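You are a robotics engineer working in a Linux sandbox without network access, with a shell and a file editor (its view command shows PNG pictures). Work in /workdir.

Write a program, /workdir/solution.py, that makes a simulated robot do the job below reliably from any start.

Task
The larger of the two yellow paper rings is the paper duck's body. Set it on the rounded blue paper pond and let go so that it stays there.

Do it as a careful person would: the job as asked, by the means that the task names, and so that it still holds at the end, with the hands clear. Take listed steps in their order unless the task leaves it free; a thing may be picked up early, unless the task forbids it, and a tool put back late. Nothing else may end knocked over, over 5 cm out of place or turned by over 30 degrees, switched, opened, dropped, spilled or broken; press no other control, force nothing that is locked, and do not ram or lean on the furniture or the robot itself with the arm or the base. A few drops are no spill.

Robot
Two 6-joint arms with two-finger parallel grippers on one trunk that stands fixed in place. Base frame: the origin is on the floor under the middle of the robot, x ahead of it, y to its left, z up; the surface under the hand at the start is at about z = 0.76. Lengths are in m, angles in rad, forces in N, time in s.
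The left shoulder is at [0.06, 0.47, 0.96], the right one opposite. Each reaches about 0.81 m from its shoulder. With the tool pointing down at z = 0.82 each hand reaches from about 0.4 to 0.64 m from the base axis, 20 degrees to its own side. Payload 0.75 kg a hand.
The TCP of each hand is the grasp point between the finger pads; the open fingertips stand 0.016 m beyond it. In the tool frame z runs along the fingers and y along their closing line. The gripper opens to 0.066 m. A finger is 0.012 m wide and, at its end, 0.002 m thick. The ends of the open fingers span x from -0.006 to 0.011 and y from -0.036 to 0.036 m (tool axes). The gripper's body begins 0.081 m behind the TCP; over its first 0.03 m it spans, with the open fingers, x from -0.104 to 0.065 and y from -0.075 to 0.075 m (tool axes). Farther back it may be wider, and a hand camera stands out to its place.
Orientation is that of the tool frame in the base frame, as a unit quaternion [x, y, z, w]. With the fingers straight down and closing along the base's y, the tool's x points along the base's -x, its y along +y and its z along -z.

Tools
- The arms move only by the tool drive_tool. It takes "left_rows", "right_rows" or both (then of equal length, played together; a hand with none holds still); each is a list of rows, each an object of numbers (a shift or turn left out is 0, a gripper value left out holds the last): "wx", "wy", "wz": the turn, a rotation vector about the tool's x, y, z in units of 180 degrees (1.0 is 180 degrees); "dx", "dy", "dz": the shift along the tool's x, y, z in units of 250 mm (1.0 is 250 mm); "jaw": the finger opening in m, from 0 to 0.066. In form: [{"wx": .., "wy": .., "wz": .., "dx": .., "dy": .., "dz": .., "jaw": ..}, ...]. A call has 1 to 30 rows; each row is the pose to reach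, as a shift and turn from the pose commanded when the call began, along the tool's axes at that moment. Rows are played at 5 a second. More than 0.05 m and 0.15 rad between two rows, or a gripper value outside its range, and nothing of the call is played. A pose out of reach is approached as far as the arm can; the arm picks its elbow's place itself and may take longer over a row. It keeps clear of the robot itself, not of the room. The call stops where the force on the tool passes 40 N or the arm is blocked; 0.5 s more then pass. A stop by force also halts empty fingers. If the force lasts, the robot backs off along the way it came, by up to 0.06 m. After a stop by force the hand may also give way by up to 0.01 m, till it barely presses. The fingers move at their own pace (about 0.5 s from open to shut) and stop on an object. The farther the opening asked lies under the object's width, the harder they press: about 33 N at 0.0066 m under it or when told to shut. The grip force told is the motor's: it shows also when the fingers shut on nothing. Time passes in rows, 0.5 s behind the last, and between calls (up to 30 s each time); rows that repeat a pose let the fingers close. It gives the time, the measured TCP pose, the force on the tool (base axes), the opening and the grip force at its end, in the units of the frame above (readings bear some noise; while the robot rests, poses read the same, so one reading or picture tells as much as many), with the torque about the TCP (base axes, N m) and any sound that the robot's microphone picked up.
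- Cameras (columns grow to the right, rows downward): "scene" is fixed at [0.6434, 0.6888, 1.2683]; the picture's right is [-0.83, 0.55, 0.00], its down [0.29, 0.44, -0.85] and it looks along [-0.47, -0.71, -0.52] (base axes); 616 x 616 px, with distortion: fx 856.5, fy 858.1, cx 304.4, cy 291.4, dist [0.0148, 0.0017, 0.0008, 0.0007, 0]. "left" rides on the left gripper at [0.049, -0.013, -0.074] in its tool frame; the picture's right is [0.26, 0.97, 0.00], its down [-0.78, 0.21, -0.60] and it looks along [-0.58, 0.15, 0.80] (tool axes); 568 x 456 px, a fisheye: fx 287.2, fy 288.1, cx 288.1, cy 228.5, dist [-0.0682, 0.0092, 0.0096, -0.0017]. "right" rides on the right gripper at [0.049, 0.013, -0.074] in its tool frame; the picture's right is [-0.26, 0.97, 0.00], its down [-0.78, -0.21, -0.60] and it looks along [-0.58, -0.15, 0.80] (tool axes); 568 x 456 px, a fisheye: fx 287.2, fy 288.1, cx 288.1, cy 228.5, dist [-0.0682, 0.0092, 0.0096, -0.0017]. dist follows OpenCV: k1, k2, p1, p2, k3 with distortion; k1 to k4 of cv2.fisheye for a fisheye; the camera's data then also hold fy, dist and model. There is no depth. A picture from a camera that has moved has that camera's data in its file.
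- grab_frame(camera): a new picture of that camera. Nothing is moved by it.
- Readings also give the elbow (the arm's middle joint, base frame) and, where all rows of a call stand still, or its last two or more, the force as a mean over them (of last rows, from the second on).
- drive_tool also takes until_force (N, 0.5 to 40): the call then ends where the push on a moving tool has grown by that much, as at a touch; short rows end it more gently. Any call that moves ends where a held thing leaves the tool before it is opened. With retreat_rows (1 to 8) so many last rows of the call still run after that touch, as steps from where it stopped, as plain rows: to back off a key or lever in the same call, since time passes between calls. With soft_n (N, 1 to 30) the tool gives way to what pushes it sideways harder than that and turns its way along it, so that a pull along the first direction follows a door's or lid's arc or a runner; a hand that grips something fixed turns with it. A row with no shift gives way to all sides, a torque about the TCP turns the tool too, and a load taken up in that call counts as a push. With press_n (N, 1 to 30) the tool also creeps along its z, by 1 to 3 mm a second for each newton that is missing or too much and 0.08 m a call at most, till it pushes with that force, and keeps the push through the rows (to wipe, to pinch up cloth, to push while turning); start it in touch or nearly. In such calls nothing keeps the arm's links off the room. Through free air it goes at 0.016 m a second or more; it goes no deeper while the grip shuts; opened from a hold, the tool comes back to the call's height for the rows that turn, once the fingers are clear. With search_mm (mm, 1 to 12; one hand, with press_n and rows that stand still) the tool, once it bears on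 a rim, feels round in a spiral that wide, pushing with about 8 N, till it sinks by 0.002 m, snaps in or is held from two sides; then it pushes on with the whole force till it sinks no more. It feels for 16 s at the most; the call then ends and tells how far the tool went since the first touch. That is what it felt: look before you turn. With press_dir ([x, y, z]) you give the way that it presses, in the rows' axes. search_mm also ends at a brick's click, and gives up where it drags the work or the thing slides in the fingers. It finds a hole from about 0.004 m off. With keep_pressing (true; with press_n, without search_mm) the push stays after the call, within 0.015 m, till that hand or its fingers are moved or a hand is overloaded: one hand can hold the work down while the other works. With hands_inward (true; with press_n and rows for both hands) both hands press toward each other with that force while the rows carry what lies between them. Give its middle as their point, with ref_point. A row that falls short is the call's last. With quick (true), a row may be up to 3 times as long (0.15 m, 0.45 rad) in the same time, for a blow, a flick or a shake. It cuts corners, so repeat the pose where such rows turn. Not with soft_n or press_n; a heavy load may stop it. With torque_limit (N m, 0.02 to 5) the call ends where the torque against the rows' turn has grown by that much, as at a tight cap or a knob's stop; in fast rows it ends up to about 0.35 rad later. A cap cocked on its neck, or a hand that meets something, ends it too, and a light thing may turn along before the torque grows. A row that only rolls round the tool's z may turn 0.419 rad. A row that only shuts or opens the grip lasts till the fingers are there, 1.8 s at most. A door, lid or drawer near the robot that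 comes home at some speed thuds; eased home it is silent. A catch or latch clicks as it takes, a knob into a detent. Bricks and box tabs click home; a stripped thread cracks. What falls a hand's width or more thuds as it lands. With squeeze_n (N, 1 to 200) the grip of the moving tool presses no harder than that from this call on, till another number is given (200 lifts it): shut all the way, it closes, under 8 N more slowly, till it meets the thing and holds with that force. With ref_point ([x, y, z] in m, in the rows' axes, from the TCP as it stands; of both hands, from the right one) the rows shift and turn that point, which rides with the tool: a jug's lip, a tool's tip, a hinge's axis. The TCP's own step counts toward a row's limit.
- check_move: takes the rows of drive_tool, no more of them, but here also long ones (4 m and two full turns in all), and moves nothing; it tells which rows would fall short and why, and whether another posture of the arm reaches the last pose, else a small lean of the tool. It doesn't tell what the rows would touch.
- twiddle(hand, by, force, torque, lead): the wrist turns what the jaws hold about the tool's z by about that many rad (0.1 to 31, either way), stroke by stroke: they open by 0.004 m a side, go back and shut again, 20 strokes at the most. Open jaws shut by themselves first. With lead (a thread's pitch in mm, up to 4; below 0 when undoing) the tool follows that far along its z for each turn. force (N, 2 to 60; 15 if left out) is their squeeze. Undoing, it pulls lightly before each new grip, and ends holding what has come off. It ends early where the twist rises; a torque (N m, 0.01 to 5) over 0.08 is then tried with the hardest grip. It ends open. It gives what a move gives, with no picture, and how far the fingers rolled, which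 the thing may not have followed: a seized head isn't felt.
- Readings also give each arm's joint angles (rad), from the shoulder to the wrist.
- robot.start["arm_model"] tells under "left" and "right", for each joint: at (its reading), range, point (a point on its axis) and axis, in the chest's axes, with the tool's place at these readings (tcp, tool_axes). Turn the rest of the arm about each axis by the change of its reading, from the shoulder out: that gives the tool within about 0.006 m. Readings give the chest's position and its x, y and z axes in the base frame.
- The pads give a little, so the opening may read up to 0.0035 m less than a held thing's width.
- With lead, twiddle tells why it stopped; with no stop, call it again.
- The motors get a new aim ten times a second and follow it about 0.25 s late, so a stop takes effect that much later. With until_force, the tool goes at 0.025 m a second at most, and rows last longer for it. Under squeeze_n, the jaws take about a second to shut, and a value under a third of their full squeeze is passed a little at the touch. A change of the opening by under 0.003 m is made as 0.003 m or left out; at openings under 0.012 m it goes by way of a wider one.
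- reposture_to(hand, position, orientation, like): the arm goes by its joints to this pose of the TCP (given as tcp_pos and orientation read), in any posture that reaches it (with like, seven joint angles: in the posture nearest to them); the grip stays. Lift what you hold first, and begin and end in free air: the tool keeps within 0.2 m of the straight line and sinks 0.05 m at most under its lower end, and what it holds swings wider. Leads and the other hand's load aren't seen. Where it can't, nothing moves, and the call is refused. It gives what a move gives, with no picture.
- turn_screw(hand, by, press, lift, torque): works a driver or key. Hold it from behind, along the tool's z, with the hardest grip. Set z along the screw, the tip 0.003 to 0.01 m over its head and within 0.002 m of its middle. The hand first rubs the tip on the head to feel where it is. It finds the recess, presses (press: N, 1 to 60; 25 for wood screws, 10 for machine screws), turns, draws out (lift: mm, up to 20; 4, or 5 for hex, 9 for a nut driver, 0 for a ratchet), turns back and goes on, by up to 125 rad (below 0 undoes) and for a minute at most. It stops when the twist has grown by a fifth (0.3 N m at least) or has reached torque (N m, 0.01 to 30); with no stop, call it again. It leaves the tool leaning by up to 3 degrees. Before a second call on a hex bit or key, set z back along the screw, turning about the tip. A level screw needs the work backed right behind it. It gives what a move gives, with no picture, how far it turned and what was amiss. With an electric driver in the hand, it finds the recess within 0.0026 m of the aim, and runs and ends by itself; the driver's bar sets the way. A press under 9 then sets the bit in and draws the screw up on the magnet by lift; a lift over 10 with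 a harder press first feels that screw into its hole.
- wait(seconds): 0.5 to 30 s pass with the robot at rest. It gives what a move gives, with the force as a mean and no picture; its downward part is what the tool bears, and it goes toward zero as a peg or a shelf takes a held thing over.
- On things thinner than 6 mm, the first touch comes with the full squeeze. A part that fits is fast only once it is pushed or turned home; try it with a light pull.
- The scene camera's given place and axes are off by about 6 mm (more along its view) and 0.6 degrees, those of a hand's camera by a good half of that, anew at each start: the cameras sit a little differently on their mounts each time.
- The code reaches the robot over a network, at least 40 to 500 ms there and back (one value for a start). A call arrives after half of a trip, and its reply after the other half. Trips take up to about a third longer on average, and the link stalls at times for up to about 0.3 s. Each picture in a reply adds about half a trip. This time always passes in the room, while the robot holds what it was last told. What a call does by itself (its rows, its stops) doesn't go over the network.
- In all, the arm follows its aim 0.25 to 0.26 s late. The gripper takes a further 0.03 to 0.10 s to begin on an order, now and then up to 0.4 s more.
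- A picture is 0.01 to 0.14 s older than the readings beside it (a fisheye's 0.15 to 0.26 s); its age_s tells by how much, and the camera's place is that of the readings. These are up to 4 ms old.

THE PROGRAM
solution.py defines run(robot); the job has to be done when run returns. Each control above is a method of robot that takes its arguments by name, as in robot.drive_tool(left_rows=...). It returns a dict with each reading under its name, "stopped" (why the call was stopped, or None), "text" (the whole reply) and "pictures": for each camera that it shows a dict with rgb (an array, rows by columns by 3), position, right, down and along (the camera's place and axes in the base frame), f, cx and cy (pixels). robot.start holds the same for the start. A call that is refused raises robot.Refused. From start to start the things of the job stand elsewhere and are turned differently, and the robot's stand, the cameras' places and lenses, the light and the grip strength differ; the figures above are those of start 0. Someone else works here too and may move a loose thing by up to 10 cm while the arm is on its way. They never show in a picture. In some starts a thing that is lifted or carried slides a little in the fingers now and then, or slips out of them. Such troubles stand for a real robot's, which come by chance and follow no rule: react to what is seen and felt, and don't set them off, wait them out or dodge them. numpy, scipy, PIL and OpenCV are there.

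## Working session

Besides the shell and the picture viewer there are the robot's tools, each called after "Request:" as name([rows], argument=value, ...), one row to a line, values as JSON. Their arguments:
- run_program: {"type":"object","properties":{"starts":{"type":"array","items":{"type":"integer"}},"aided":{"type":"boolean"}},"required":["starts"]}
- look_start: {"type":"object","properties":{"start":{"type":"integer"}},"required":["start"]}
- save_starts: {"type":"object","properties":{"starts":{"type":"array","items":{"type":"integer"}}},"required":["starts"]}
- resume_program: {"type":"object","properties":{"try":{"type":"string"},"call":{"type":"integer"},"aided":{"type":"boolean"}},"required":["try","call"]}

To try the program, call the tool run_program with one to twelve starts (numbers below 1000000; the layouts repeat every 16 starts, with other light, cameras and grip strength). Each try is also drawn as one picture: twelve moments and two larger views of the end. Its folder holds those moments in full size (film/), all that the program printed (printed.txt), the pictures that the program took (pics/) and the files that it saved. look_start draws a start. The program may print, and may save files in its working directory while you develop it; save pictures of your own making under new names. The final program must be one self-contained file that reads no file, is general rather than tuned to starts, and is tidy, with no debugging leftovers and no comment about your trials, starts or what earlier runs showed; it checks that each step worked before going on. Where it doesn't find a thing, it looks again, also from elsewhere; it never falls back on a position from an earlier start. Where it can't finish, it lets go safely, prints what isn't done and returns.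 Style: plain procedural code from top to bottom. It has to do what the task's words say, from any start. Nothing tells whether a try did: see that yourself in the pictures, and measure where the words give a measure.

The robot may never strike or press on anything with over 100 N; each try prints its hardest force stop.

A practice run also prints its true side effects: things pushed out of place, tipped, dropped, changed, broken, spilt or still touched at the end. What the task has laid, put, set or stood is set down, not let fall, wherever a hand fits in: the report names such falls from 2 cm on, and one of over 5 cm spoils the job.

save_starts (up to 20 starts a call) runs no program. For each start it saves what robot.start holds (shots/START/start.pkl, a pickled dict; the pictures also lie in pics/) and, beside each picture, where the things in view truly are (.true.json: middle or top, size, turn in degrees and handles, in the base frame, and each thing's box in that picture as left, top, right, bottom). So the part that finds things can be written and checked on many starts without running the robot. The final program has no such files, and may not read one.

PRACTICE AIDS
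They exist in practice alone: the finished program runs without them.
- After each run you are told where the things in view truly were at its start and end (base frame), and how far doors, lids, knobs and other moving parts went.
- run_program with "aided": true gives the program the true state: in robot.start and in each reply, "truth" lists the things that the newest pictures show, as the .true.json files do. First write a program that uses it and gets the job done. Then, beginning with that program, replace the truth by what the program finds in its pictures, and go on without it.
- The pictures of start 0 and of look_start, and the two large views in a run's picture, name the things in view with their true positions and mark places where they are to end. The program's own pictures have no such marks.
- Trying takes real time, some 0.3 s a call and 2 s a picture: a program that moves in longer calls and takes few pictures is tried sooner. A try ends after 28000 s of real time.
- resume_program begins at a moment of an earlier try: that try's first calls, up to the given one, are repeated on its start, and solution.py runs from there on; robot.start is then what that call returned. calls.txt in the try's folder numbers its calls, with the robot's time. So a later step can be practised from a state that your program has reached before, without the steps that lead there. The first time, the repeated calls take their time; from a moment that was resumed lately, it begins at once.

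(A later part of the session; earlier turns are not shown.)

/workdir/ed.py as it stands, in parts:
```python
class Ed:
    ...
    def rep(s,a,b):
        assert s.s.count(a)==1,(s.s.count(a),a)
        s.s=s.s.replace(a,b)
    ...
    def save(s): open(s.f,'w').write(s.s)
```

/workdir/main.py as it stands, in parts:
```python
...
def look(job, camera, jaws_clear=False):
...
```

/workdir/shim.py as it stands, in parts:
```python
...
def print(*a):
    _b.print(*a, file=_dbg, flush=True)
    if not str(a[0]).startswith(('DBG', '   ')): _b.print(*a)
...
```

```bash
cd /workdir && wc -l main.py shim.py && cat main.py
```

```text
  674 main.py
   30 shim.py
  704 total
"""Set the larger yellow paper ring on the blue paper pond.

The left hand takes the ring across its diameter, squeezing it only a little, carries it low
over the table and sets it down on the middle of the pond. The ring is nearly as wide as the
open jaws and the joints are soft, so the hand's own camera guides and checks every step.
"""
import cv2
import numpy as np
from scipy.optimize import least_squares
from scipy.spatial import cKDTree
from scipy.spatial.transform import Rotation

TABLE = 0.76
UP = np.array([0.0, 0.0, 1.0])
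SHOULDER = np.array([0.06, 0.47, 0.96])
JAW_OPEN = 0.066
FINGERTIPS = np.array([[0.008, -0.033, 0.016], [0.008, 0.033, 0.016]])  # camera-side corners, tool frame
RIGHT_HAND_PARK = np.array([0.33, -0.36, 0.99])
LOOKOUTS = [(0.35, 0.13, 0), (0.35, 0.33, 0), (0.38, 0.18, -90), (0.28, 0.05, -45), (0.44, 0.2, 0), (0.40, 0.44, -90)]
LOOKOUT_HEIGHT = 1.0
HOVER = 0.125        # of the TCP over the ring's middle, for a whole view of it
GRIP_DEPTH = 0.014   # of the fingertips beyond the ring's middle
SQUEEZE = 0.82       # share of the ring's diameter left between the jaws
CARRY_LIFT = 0.028
CENTRED = 0.015      # how near to the pond's middle the ring should end
ATTEMPTS = 8


# ---------------------------------------------------------------- camera geometry

def unit(v):
    return v / np.linalg.norm(v, axis=-1, keepdims=True)


def lens(pic):
    matrix = np.array([[pic["f"], 0, pic["cx"]], [0, pic["fy"], pic["cy"]], [0, 0, 1.0]])
    return matrix, np.asarray(pic["dist"], float), np.array([pic["right"], pic["down"], pic["along"]], float)


def rays(pic, pixels):
    matrix, dist, axes = lens(pic)
    undistort = cv2.fisheye.undistortPoints if pic["model"] == "fisheye" else cv2.undistortPoints
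    flat = undistort(np.asarray(pixels, float).reshape(-1, 1, 2), matrix, dist).reshape(-1, 2)
    return unit(np.c_[flat, np.ones(len(flat))] @ axes)


def project(pic, points):
    matrix, dist, axes = lens(pic)
    distort = cv2.fisheye.projectPoints if pic["model"] == "fisheye" else cv2.projectPoints
    local = ((points - pic["position"]) @ axes.T).reshape(-1, 1, 3)
    return distort(local, np.zeros(3), np.zeros(3), matrix, dist)[0].reshape(-1, 2)


def on_level(pic, pixels, z):
    d = rays(pic, pixels)
    return pic["position"] + d * ((z - pic["position"][2]) / np.minimum(d[:, 2], -1e-3))[:, None]


def in_work_area(point):
    return 0.12 < point[0] < 0.7 and abs(point[1]) < 0.65


# ---------------------------------------------------------------- colours and outlines

def colour_masks(pic):
    """Masks of yellow paper, blue paper and dark things such as the fingers."""
    white = max(np.percentile(pic["rgb"].min(axis=2), 90), 20)
    rgb = cv2.GaussianBlur(pic["rgb"].astype(np.float32), (0, 0), 0.7) * max(1, 220 / white)
    rgb = (rgb * 255 / np.maximum(rgb.max(axis=2, keepdims=True), 255)).astype(np.uint8)
    hue, sat, value = cv2.split(cv2.cvtColor(rgb, cv2.COLOR_RGB2HSV))
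    chroma = np.ptp(rgb, axis=2)
    yellow = (hue >= 11) & (hue <= 36) & (sat > 85) & (chroma > 48)
    blue = (hue >= 97) & (hue <= 114) & (sat > 115) & (chroma > 40)
    return yellow, blue, (value < 90) & ~yellow & ~blue


def patches(mask, cover):
    """The outline of each patch of the mask, and the part of it that isn't at the cover or the border."""
    hidden = cv2.dilate(cover.astype(np.uint8), np.ones((7, 7), np.uint8),
                        borderType=cv2.BORDER_CONSTANT, borderValue=1)
    found = []
    for contour in cv2.findContours(mask.astype(np.uint8), cv2.RETR_EXTERNAL, cv2.CHAIN_APPROX_NONE)[0]:
        outline = contour[:, 0]
        edge = outline[hidden[outline[:, 1], outline[:, 0]] == 0]
        if cv2.contourArea(contour) > 250 and len(edge) >= 30:
            found.append((outline, edge))
    return found


def inside(pic, outline):
    area = np.zeros(pic["rgb"].shape[:2], np.uint8)
    return cv2.fillPoly(area, [np.round(np.clip(outline, -9999, 9999)).astype(np.int32)], 1)


def spaced(polygon, count):
    """Evenly spaced points round a closed polygon."""
    loop = np.r_[polygon, polygon[:1]]
    way = np.r_[0, np.cumsum(np.linalg.norm(np.diff(loop, axis=0), axis=1))]
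    marks = np.linspace(0, way[-1], count, endpoint=False)
    return np.c_[np.interp(marks, way, loop[:, 0]), np.interp(marks, way, loop[:, 1])]


def soften(misfit, scale):
    """Residuals whose squares grow only slowly beyond the scale, so that stray points count little."""
    return np.sign(misfit) * scale * np.sqrt(np.log1p((misfit / scale) ** 2))


# ---------------------------------------------------------------- seeing the ring

def stands(ring):
    return abs(ring["axis"][2]) > 0.7


def height_error(ring):
    """How far the ring is over where it would rest on the table."""
    return ring["centre"][2] - TABLE - (ring["length"] / 2 if stands(ring) else ring["radius"])


def across(axis):
    side = unit(np.cross(UP, axis) + [1e-6, 0, 0])
    return side, np.cross(axis, side)


def rims(ring):
    """Points on both rims; a ring in the grip is an oval that is narrower along its 'pinch' vector."""
    side, other = across(ring["axis"])
    angle = np.linspace(0, 2 * np.pi, 48, endpoint=False)[:, None]
    spokes = np.cos(angle) * side + np.sin(angle) * other
    rim = ring["radius"] * spokes
    if "pinch" in ring:
        rim += np.linalg.norm(ring["pinch"]) * spokes - 2 * np.outer(spokes @ unit(ring["pinch"]), ring["pinch"])
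    half = ring["axis"] * ring["length"] / 2
    return ring["centre"] + np.r_[rim + half, rim - half]


def fit_ring(pic, edge, guess, size_sd=0.0004, height_sd=0.005, tilt_sd=0.08):
    """Fits a tube's silhouette to edge pixels.

    The ring returned tells the share of its silhouette that was 'seen' among the edge pixels,
    and the share of the edge pixels that it 'explains'.
    """
    sight = unit(guess["centre"] - pic["position"])
    view = np.array([*across(sight), sight])
    side, other = across(guess["axis"])

    def flatten(directions):
        local = directions @ view.T
        return pic["f"] * local[:, :2] / np.maximum(local[:, 2:], 1e-3)

    def shaped(x):
        return dict(guess, centre=guess["centre"] + x[:3] / 100, axis=unit(guess["axis"] + x[3] * side + x[4] * other),
                    radius=guess["radius"] + x[5] / 100, length=guess["length"] + x[6] / 100)

    def silhouette(ring):
        points = flatten(rims(ring) - pic["position"])
        return points[cv2.convexHull(points.astype(np.float32), returnPoints=False)[:, 0]]

    def misfit(ring, points):
        corners = silhouette(ring)
        steps = np.roll(corners, -1, axis=0) - corners
        normals = unit(np.c_[steps[:, 1], -steps[:, 0]])
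        return (points @ normals.T - (corners * normals).sum(axis=1)).max(axis=1) + 0.5

    def residuals(x, scale):
        ring = shaped(x)
        tilt = ring["axis"] * ([1, 1, 0] if stands(guess) else UP)
        return np.r_[soften(misfit(ring, some), scale) * np.sqrt(15 / len(some)) / slack,
                     height_error(ring) / height_sd, x[5:] / 100 / size_sd, tilt / tilt_sd]

    points = flatten(rays(pic, edge))
    some = points[::max(1, len(points) // 100)]
    apparent = pic["f"] * guess["radius"] / np.linalg.norm(guess["centre"] - pic["position"])
    slack = max(1.0, apparent / 45)
    x = np.zeros(7)
    for scale in (6 * slack, 1.2 * slack):
        x = least_squares(residuals, x, args=(scale,), max_nfev=25, xtol=1e-3, ftol=1e-3).x
    ring = shaped(x)
    ring["seen"] = np.mean(cKDTree(points).query(spaced(silhouette(ring), 100))[0] < 2 * slack)
    ring["explains"] = np.mean(np.abs(misfit(ring, points)) < 1.5 * slack)
    return ring


def silhouette_mask(pic, ring):
    return inside(pic, cv2.convexHull(project(pic, rims(ring)).astype(np.float32)))


def share_filled(pic, ring, mask):
    area = silhouette_mask(pic, ring)
    return (area & mask).sum() / max(1, area.sum())


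def is_shaded(pic, yellow, outline):
    """Curved paper goes from light to dark; flat paper is even."""
    core = cv2.erode(inside(pic, outline) & yellow, np.ones((5, 5), np.uint8)) > 0
    if core.sum() < 50:
        return False
    low, middle, high = np.percentile(cv2.GaussianBlur(pic["rgb"], (0, 0), 1)[core].sum(axis=1), [5, 50, 95])
    return high - low > 0.13 * middle


def ring_fits(pic, size, size_sd, height_sd):
    """The best tube, lying or standing, for each curved yellow patch on the table."""
    yellow, _, dark = colour_masks(pic)
    axes = [np.array([np.cos(a), np.sin(a), 0]) for a in np.arange(4) * np.pi / 4] + [UP]
    found = []
    for outline, edge in patches(yellow, dark):
        spread = on_level(pic, outline, TABLE + size["radius"])
        middle = spread.mean(axis=0)
        if not in_work_area(middle) or not is_shaded(pic, yellow, outline):
            continue
        # A long patch may be two things that overlap in the picture: try both of its ends too.
        longest = np.linalg.svd(spread - middle, full_matrices=False)[2][0]
        extent = np.ptp(spread @ longest)
        offsets = [0, -extent / 4, extent / 4] if extent > 3.5 * size["radius"] else [0]
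        fits = [fit_ring(pic, edge, dict(size, centre=middle + offset * longest, axis=axis), size_sd, height_sd)
                for offset in offsets for axis in axes]
        allowed = inside(pic, outline) | dark
        for fit in fits:
            fit["filled"] = share_filled(pic, fit, allowed)
        found.append(max(fits, key=lambda fit: fit["seen"] + 2 * fit["filled"] - 10 * abs(height_error(fit))))
    return found


def measure_rings(pic):
    """The rings of any size that the picture shows clearly, the largest first."""
    fits = ring_fits(pic, {"radius": 0.025, "length": 0.05}, 0.015, 0.001)
    rings = [fit for fit in fits if fit["seen"] > 0.62 and fit["explains"] > 0.92
             and 0.01 < fit["radius"] < JAW_OPEN / 2 and 0.015 < fit["length"] < 0.075]
    return sorted(rings, key=lambda ring: -ring["radius"])


def fits_well(ring, size):
    return (ring["seen"] > 0.55 and ring["filled"] > 0.92 and abs(height_error(ring)) < 0.02
            and abs(ring["radius"] / size["radius"] - 1) < 0.05 and abs(ring["length"] / size["length"] - 1) < 0.05)


def find_ring(pic, size):
    """The ring of this size, anywhere in the picture, or None."""
    rings = [fit for fit in ring_fits(pic, size, 0.0004, 0.005) if fits_well(fit, size)]
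    return max(rings, key=lambda ring: ring["seen"], default=None)


def refit_ring(pic, guess, **leeway):
    """The ring near where it is expected, fitted to the yellow patch that lies there most, or None."""
    yellow, _, dark = colour_masks(pic)
    choices = [(share_filled(pic, guess, inside(pic, outline)), outline, edge) for outline, edge in patches(yellow, dark)]
    overlap, outline, edge = max(choices, key=lambda choice: choice[0], default=(0, None, None))
    if overlap < 0.25:
        return None
    ring = fit_ring(pic, edge, guess, **leeway)
    return dict(ring, overlap=overlap, filled=share_filled(pic, ring, inside(pic, outline) | dark))


# ---------------------------------------------------------------- seeing the pond

def pond_patches(pic):
    """The outline and the free edge, on the table, of each blue patch in the work area."""
    yellow, blue, dark = colour_masks(pic)
    found = [(on_level(pic, outline, TABLE)[:, :2], on_level(pic, edge, TABLE)[:, :2])
             for outline, edge in patches(blue, yellow | dark)]
    return [(outline, edge) for outline, edge in found if in_work_area(outline.mean(axis=0))]


def measure_pond(pic):
    """The middle and the shape of a rounded blue sheet that the picture shows whole, or None."""
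    ponds = []
    for outline, edge in pond_patches(pic):
        polygon = outline.astype(np.float32)
        area = cv2.contourArea(polygon)
        box = np.prod(cv2.minAreaRect(polygon)[1])
        convex = area > 0.93 * cv2.contourArea(cv2.convexHull(polygon))
        if len(edge) > 0.98 * len(outline) and convex and 0.003 < area < min(0.05, 0.93 * box):
            moments = cv2.moments(polygon)
            centre = np.array([moments["m10"], moments["m01"]]) / moments["m00"]
            ponds.append({"centre": centre, "shape": spaced(outline, 300) - centre, "area": area})
    return max(ponds, key=lambda pond: pond["area"], default=None)


def find_pond(pic, pond):
    """The pond's middle, from laying its known shape on whatever shows of its edge, or None."""
    edges = [edge for _, edge in pond_patches(pic)]
    if not edges:
        return None
    edge = np.concatenate(edges)
    some = edge[::max(1, len(edge) // 120)]
    shape = cKDTree(pond["shape"])

    def local(x, points):
        c, s = np.cos(x[2]), np.sin(x[2])
        return (points - x[:2] / 100) @ np.array([[c, -s], [s, c]]) / np.exp(x[3])

    def residuals(x, scale):
        misfit = shape.query(local(x, some))[0] * 1000
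        return np.r_[soften(misfit, scale) * np.sqrt(15 / len(some)), x[3] / 0.04]

    fits = []
    for centre in (pond["centre"], np.median(edge, axis=0)):
        for angle in np.arange(8) * np.pi / 4:
            x = np.r_[centre * 100, angle, 0]
            for scale in (15, 2):
                result = least_squares(residuals, x, args=(scale,), max_nfev=20, xtol=1e-3, ftol=1e-3)
                x = result.x
            fits.append((result.cost + 0.5 * (1 - np.cos(x[2])), x))
    x = min(fits, key=lambda fit: fit[0])[1]
    explains = np.mean(shape.query(local(x, edge))[0] < 0.004)
    seen = np.mean(cKDTree(local(x, edge)).query(pond["shape"])[0] < 0.004)
    return x[:2] / 100 if explains > 0.75 and seen > 0.35 else None


# ---------------------------------------------------------------- moving and looking

def pose(job, hand="left"):
    readings = job["readings"]
    return np.array(readings[hand + "_tcp_pos"]), Rotation.from_quat(readings[hand + "_orientation"])


def facing(ahead, fingers=-UP):
    """The tool orientation with the fingers along the given line and the camera looking ahead."""
    closing = unit(np.cross(ahead, fingers))
    return Rotation.from_matrix(np.column_stack([np.cross(closing, fingers), closing, fingers]))


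def play(job, hand, rows):
    """Plays the rows; False if the call was cut short."""
    job["readings"] = job["robot"].drive_tool(**{hand + "_rows": rows})
    if job["readings"]["stopped"]:
        print("move stopped:", job["readings"]["stopped"])
        job["commanded"][hand] = pose(job, hand)[1]
    return not job["readings"]["stopped"]


def move(job, position, turn, step, hand="left"):
    """Commands the difference between the hand's reading and this pose, in rows of about one step."""
    at, turned = pose(job, hand)
    commanded = job["commanded"][hand]
    change = turn * turned.inv()
    shift = commanded.inv().apply(position - at)
    twist = commanded.inv().apply(change.as_rotvec())
    count = int(np.clip(np.ceil(max(np.linalg.norm(shift) / step, np.linalg.norm(twist) / 0.12)), 1, 29))
    last = np.r_[shift / 0.25, twist / np.pi]
    rows = [dict(zip(("dx", "dy", "dz", "wx", "wy", "wz"), (last * min(1, i / count)).tolist()))
            for i in range(1, count + 2)]
    job["commanded"][hand] = change * commanded
    return play(job, hand, rows)


def reach(job, position, turn, step, within):
    """Moves till the reading is there, as the joints' friction swallows part of each move."""
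    for _ in range(4):
        if not move(job, position, turn, step):
            return False
        if np.linalg.norm(pose(job)[0] - position) < within:
            break
    return np.linalg.norm(pose(job)[0] - position) < within + 0.01


def creep(job, position, turn):
    """Follows a straight line closely.

    Where the arm reverses, its shoulder sticks longer than its wrist and a long move swings the
    fingers aside. So the moves stay short, each one corrected, till the hand follows them.
    """
    line = unit(position - pose(job)[0])
    stride = 0.005
    for _ in range(24):
        left = (position - pose(job)[0]) @ line
        if left < 0.0015:
            return True
        if not move(job, position - line * max(0, left - stride), turn, max(0.004, stride / 3)):
            return False
        gained = left - (position - pose(job)[0]) @ line
        stride = min(2 * stride, 0.04) if gained > 0.7 * stride else 0.005
    return False


def set_jaw(job, opening):
    """Eases the jaws to this opening."""
    now = job["readings"]["left_width"]
    steps = np.linspace(now, opening, int(max(1, abs(opening - now) // 0.005)) + 1)[1:]
    play(job, "left", [{"jaw": float(np.clip(jaw, 0, JAW_OPEN))} for jaw in [*steps, opening, opening]])
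    return abs(job["readings"]["left_width"] - opening) < 0.004


def rise(job):
    """Draws the open hand back along its fingers till it is clear of all that lies on the table."""
    at, turned = pose(job)
    missing = TABLE + 0.14 - at[2]
    if missing > 0.03:
        back = -turned.apply(UP)
        creep(job, at + back * missing / back[2], turned)


def travel(job, position, turn):
    """Takes the empty hand to a pose high over the table, turning the wrist by way of its middle."""
    rise(job)
    at, turned = pose(job)
    if (turn * turned.inv()).magnitude() > 2:
        halfway = (at + position) / 2
        move(job, halfway, facing(halfway - SHOULDER), 0.03)
    return reach(job, position, turn, 0.03, 0.012)


def sight_fingertips(job, pic):
    """Notes how far the hand's camera truly sits from its given place, from where it sees the open fingertips."""
    at, turned = pose(job)
    rows, columns = np.nonzero(colour_masks(pic)[2])
    eye = turned.inv().apply(pic["position"] - at)
    d = turned.inv().apply(rays(pic, np.c_[columns, rows]))
    d = d[d[:, 2] > 0.3]
    spots = eye + d * ((FINGERTIPS[0, 2] - eye[2]) / d[:, 2:])
    corners = []
    for tip in FINGERTIPS:
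        near = spots[(np.abs(spots - tip) < 0.02).all(axis=1)]
        if len(near) < 100:
            return
        corners.append(near[np.argmax(near[:, 0] - np.sign(tip[1]) * near[:, 1])])
    span = corners[1] - corners[0]
    if abs(span[0]) < 0.002 and abs(span[1] / JAW_OPEN - 1) < 0.2:
        middle = (corners[0] + corners[1]) / 2
        job["mount_errors"].append(FINGERTIPS.mean(axis=0) + (eye - middle) * JAW_OPEN / span[1] - eye)


def look(job, camera, jaws_clear=False):
    pic = job["robot"].grab_frame(camera=camera)["pictures"][camera]
    if camera == "left":
        if jaws_clear:
            sight_fingertips(job, pic)
        if job["mount_errors"]:
            pic["position"] = pic["position"] + pose(job)[1].apply(np.median(job["mount_errors"], axis=0))
    return pic


def views(job, cameras=("left", "scene")):
    """Fresh pictures, for as long as they are asked for: first from here, then from each lookout."""
    for lookout in [None] + LOOKOUTS:
        if lookout:
            x, y, heading = lookout
            ahead = np.array([np.cos(np.radians(heading)), np.sin(np.radians(heading)), 0])
            travel(job, np.array([x, y, LOOKOUT_HEIGHT]), facing(ahead))
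        for camera in cameras:
            yield look(job, camera, jaws_clear=True)


# ---------------------------------------------------------------- the steps of the job

def survey(job):
    """Measures the pond, and the larger of two rings that one picture shows together."""
    scene_rings = []
    for pic in views(job, ("scene", "left")):
        job["pond"] = job["pond"] or measure_pond(pic)
        if job["ring"] is None:
            rings = measure_rings(pic)
            if pic["model"] != "fisheye":
                scene_rings += rings
            if len(rings) >= 2 and rings[0]["radius"] > 1.08 * rings[1]["radius"]:
                # The fixed camera's axes are better known, so its measure of that ring is preferred.
                same = [ring for ring in scene_rings if abs(ring["radius"] / rings[0]["radius"] - 1) < 0.12
                        and np.linalg.norm(ring["centre"] - rings[0]["centre"]) < 0.07]
                job["ring"] = same[-1] if same else rings[0]
                job["size"] = {key: job["ring"][key] for key in ("radius", "length")}
        if job["ring"] and job["pond"]:
            return True
    return False


def search_ring(job):
    return next((ring for ring in (find_ring(pic, job["size"]) for pic in views(job)) if ring), None)


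def grip_pose(ring, ahead=None):
    """The TCP and the orientation that put the jaws across the ring, leaning outward if it is far."""
    outward = (ring["centre"] - SHOULDER) * [1, 1, 0]
    lean = np.clip((np.linalg.norm(outward) - 0.55) / 0.2, 0, 0.55)
    fingers = lean * unit(outward) - np.sqrt(1 - lean ** 2) * UP
    ahead = outward if ahead is None else ahead
    if not stands(ring):
        ahead = ring["axis"] * np.copysign(1, ring["axis"] @ ahead)
    turn = facing(ahead, fingers)
    depth = 0 if stands(ring) else GRIP_DEPTH
    position = ring["centre"] + fingers * (depth - FINGERTIPS[0, 2])
    lowest = (position + turn.apply(FINGERTIPS))[:, 2].min() - TABLE - height_error(ring)
    return position + fingers * max(0, 0.009 - lowest) / fingers[2], turn


def hover_over_ring(job):
    """Brings the hand over the ring and returns the ring as seen from there, or None."""
    ring = job["ring"] or search_ring(job)
    for _ in range(5):
        if ring is None:
            break
        position, turn = grip_pose(ring)
        travel(job, position + turn.apply([0.015, 0, -HOVER]), turn)
        seen = find_ring(look(job, "left", jaws_clear=True), job["size"])
        if seen:
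            position, turn = grip_pose(seen, turn.apply([-1, 0, 0]))
            at, turned = pose(job)
            if np.linalg.norm(turn.inv().apply(position - at)[:2]) < 0.045 and (turn * turned.inv()).magnitude() < 0.4:
                return seen
        ring = seen or search_ring(job)
    return None


def straddle(job, ring):
    """Lowers the open jaws round the ring stage by stage, lined up anew at each; returns the ring, or None."""
    stages = [(0.085, 0.015), (0.055, 0.005), (0.037, 0.003), (0.024, 0.002), (0.012, 0.004), (0, 0.005)]
    if stands(ring):
        stages = [(0.085, 0.015), (0.06, 0.003), (ring["length"] / 2 + 0.021, 0.0015), (0.025, 0.004), (0, 0.005)]
    now = HOVER
    for height, leeway in stages:
        for _ in range(7):
            position, turn = grip_pose(ring, pose(job)[1].apply([-1, 0, 0]))
            if not move(job, position - turn.apply(UP) * np.clip(now, 0, height), turn, 0.004 + height / 8):
                return None
            pic = look(job, "left", jaws_clear=height > 0.05)
            ring = refit_ring(pic, dict(ring, **job["size"]), height_sd=0.01)
            if ring is None or not fits_well(ring, job["size"]):
                return None
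            at, turned = pose(job)
            along, aside, now = turned.inv().apply(grip_pose(ring)[0] - at)
            print(f"DBG stage {height} off {along * 1000:.1f} {aside * 1000:.1f} {now * 1000:.1f} centre {np.round(ring['centre'], 4)} axis {np.round(ring['axis'], 3)} seen {ring['seen']:.2f} ex {ring['explains']:.2f} fill {ring['filled']:.2f}")
            if np.hypot(along, aside) > 0.014 + height / 4:
                return None
            if abs(aside) < leeway and abs(along) < leeway + 0.004 and now < 0.003 + 1.2 * height:
                break
        else:
            return None
    return ring


def held_ring(job, pic):
    """The ring as it now sits between the jaws, or None if it isn't there."""
    at, turned = pose(job)
    grip = job["grip"]
    expected = dict(job["size"], centre=at + turned.apply(grip["centre"]), axis=turned.apply(grip["axis"]),
                    pinch=turned.apply([0, (1 - SQUEEZE) * job["size"]["radius"], 0]))
    ring = refit_ring(pic, expected, size_sd=0.0002, height_sd=1, tilt_sd=0.5)
    if ring is None:
        return None
    slid = turned.inv().apply(ring["centre"] - at)
    print(f"DBG held {np.round(slid * 1000, 1)} axis {np.round(turned.inv().apply(ring['axis']), 2)} seen {ring['seen']:.2f} overlap {ring['overlap']:.2f} filled {ring['filled']:.2f} tcp {at}")
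    if ring["seen"] > 0.45:
        if slid[2] > FINGERTIPS[0, 2] + 0.002 or abs(slid[1]) > 0.008:
            return None
        grip.update(centre=slid, axis=turned.inv().apply(ring["axis"]))
        return ring
    return expected if ring["overlap"] > 0.8 else None


def pick_up(job):
    """Grips the ring where it lies; True if it is between the jaws."""
    ring = hover_over_ring(job)
    job["ring"] = None
    ring = ring and straddle(job, ring)
    if not ring:
        return False
    at, turned = pose(job)
    job["grip"] = {"centre": turned.inv().apply(ring["centre"] - at), "axis": turned.inv().apply(ring["axis"]),
                   "tcp_height": at[2], "turn": turned, "ring_height": ring["centre"][2]}
    ring = set_jaw(job, SQUEEZE * 2 * job["size"]["radius"]) and held_ring(job, look(job, "left"))
    if ring:
        job["grip"]["ring_height"] = ring["centre"][2]
    return bool(ring)


def carrying_position(job, xy, lift):
    """The TCP that has the held ring's middle over this point, so much higher than it lay."""
    grip = job["grip"]
    position = np.r_[xy, grip["ring_height"] + lift] - grip["turn"].apply(grip["centre"])
    position[2] = max(position[2], grip["tcp_height"] - 0.003)
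    return position


def ring_place(job):
    at, turned = pose(job)
    return (at + turned.apply(job["grip"]["centre"]))[:2]


def carry(job):
    """Carries the ring, in short legs, to right over the pond's middle; True if it is there and still held."""
    pond, turn = job["pond"], job["grip"]["turn"]
    if not (creep(job, carrying_position(job, ring_place(job), CARRY_LIFT), turn) and held_ring(job, look(job, "left"))):
        return False
    for _ in range(12):
        way = pond["centre"] - ring_place(job)
        leg = way / max(1, np.ceil(np.linalg.norm(way) / 0.11))
        if not reach(job, carrying_position(job, ring_place(job) + leg, CARRY_LIFT), turn, 0.012, 0.008):
            return False
        pic = look(job, "left")
        if not held_ring(job, pic):
            return False
        if np.linalg.norm(pond["centre"] - ring_place(job)) < 0.03:
            centre = find_pond(pic, pond)
            print("DBG pond", centre, "ring", ring_place(job))
            if centre is not None and np.linalg.norm(centre - ring_place(job)) < 0.015:
                pond["centre"] = centre
                return True
            if centre is None:
                centre = find_pond(look(job, "scene"), pond)
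            if centre is None:
                return False
            pond["centre"] = centre
    return False


def set_down(job, xy):
    """Lowers the held ring on to this point; True if it was still held when it got there."""
    turn = job["grip"]["turn"]
    return (reach(job, carrying_position(job, xy, 0.011), turn, 0.006, 0.004)
            and bool(held_ring(job, look(job, "left"))) and creep(job, carrying_position(job, xy, -0.001), turn))


def let_go(job):
    """Opens the jaws and lifts the hand clear; a ring that is still held aloft is lowered first."""
    if job["grip"] and pose(job)[0][2] > job["grip"]["tcp_height"] + 0.008 and held_ring(job, look(job, "left")):
        creep(job, carrying_position(job, ring_place(job), 0), job["grip"]["turn"])
    job["grip"] = None
    if job["readings"]["left_width"] < JAW_OPEN - 0.002:
        print("DBG before opening", look(job, "left") and "")
        set_jaw(job, JAW_OPEN)
        print("DBG opened", look(job, "left") and "")
    rise(job)


def search_pond(job):
    for pic in views(job):
        centre = find_pond(pic, job["pond"])
        if centre is not None:
            job["pond"]["centre"] = centre
            return True
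    return False


def rests_on_pond(job):
    """Whether the freed ring lies still near the pond's middle."""
    job["readings"] = job["robot"].wait(seconds=1.5)
    last = None
    for pic in views(job):
        ring, centre = find_ring(pic, job["size"]), find_pond(pic, job["pond"])
        print("DBG check", pic["model"], ring and (ring["centre"], ring["seen"]), centre)
        if ring and centre is not None:
            job["ring"], job["pond"]["centre"] = ring, centre
            off = np.linalg.norm(ring["centre"][:2] - centre)
            print(f"the ring lies {off * 1000:.0f} mm from the pond's middle")
            return off < CENTRED
    return False


def do_job(job):
    """Returns what is left undone, or None."""
    move(job, RIGHT_HAND_PARK, pose(job, "right")[1], 0.03, hand="right")
    if not survey(job):
        return "the two rings and the pond were not all found"
    for _ in range(ATTEMPTS):
        placed = pick_up(job) and carry(job) and set_down(job, job["pond"]["centre"])
        let_go(job)
        if placed and rests_on_pond(job):
            return None
        print("the ring isn't set on the pond yet; looking again")
        if not search_pond(job):
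            return "the pond was not found again"
    return "the large ring could not be set on the pond"


def run(robot):
    job = {"robot": robot, "readings": robot.start, "mount_errors": [],
           "ring": None, "size": None, "pond": None, "grip": None}
    job["commanded"] = {hand: pose(job, hand)[1] for hand in ("left", "right")}
    try:
        undone = do_job(job)
    except robot.Refused as refusal:
        undone = f"a move was refused: {refusal}"
        let_go(job)
    print("DBG mount", np.round(np.array(job["mount_errors"]) * 1000, 1).tolist(), job["size"])
    print(f"not done: {undone}" if undone else "done: the large ring rests on the pond")
```

```bash
cd /workdir && cat shim.py && cat ed.py && ls && ls runs
```

```text
# practice-only logging
import pickle as _pickle, types as _types, copy as _copy
_run = run
_dbg = open('dbg.txt', 'w')
import builtins as _b
def print(*a):
    _b.print(*a, file=_dbg, flush=True)
    if not str(a[0]).startswith(('DBG', '   ')): _b.print(*a)
def run(robot):
    log = [('start', None, robot.start)]
    def wrap(name):
        def call(**kw):
            r = getattr(robot, name)(**kw)
            log.append((name, kw, _copy.deepcopy(r)))
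            if name == 'drive_tool':
                h = 'left' if 'left_rows' in kw else 'right'
                print('   mv', h, len(log) - 1, 't', r['clock'], 'rows', len(kw[h + '_rows']), r[h + '_tcp_pos'], r[h + '_width'], r['stopped'] or '')
            for t in r.get('truth', []):
                if t['name'] == 'large paper ring' and name == 'grab_frame':
                    c = np.mean(t['corners'], axis=0)
                    print('   true', len(log) - 1, np.round(c, 4), t['top_z'], 'seam', [k[2] for k in t['own_corners']], [u['centre'][:2] for u in r['truth'] if 'pond' in u['name']])
            return r
        return call
    proxy = _types.SimpleNamespace(start=robot.start, Refused=robot.Refused, **{n: wrap(n) for n in ('drive_tool', 'grab_frame', 'wait', 'check_move')})
    try:
        globals().get('practice', _run)(proxy)
    finally:
        _pickle.dump(log, open('log.pkl', 'wb'))
class Ed:
    def __init__(s,f='main.py'): s.f=f; s.s=open(f).read()
    def rep(s,a,b):
        assert s.s.count(a)==1,(s.s.count(a),a)
        s.s=s.s.replace(a,b)
    def func(s,name,new):
        i=s.s.index('\ndef '+name+'(')+1; j=s.s.find('\n\n\n',i)
        j=len(s.s) if j<0 else j
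        s.s=s.s[:i]+new.strip('\n')+(s.s[j:] or '\n')
    def save(s): open(s.f,'w').write(s.s)
col.py
ed.py
geo.py
jt.py
main.py
mont.py
per.py
pics
rows.pkl
runs
shim.py
shots
solution.py
start0
t1.py
t2.py
t3.py
tips.py
tr.py
002_start0
005_start1
005_start14
005_start3
006_start1
006_start11
006_start3
006_start5
006_start7
006_start9
```

```bash
cd /workdir && python - <<'E'
from ed import Ed
e=Ed()
e.rep('''        print("DBG before opening", look(job, "left") and "")
''','')
e.rep('''        print("DBG opened", look(job, "left") and "")
''','')
e.rep('''    last = None
''','')
e.save()
E
cat main.py shim.py > solution.py
```

```text
(no output)
```

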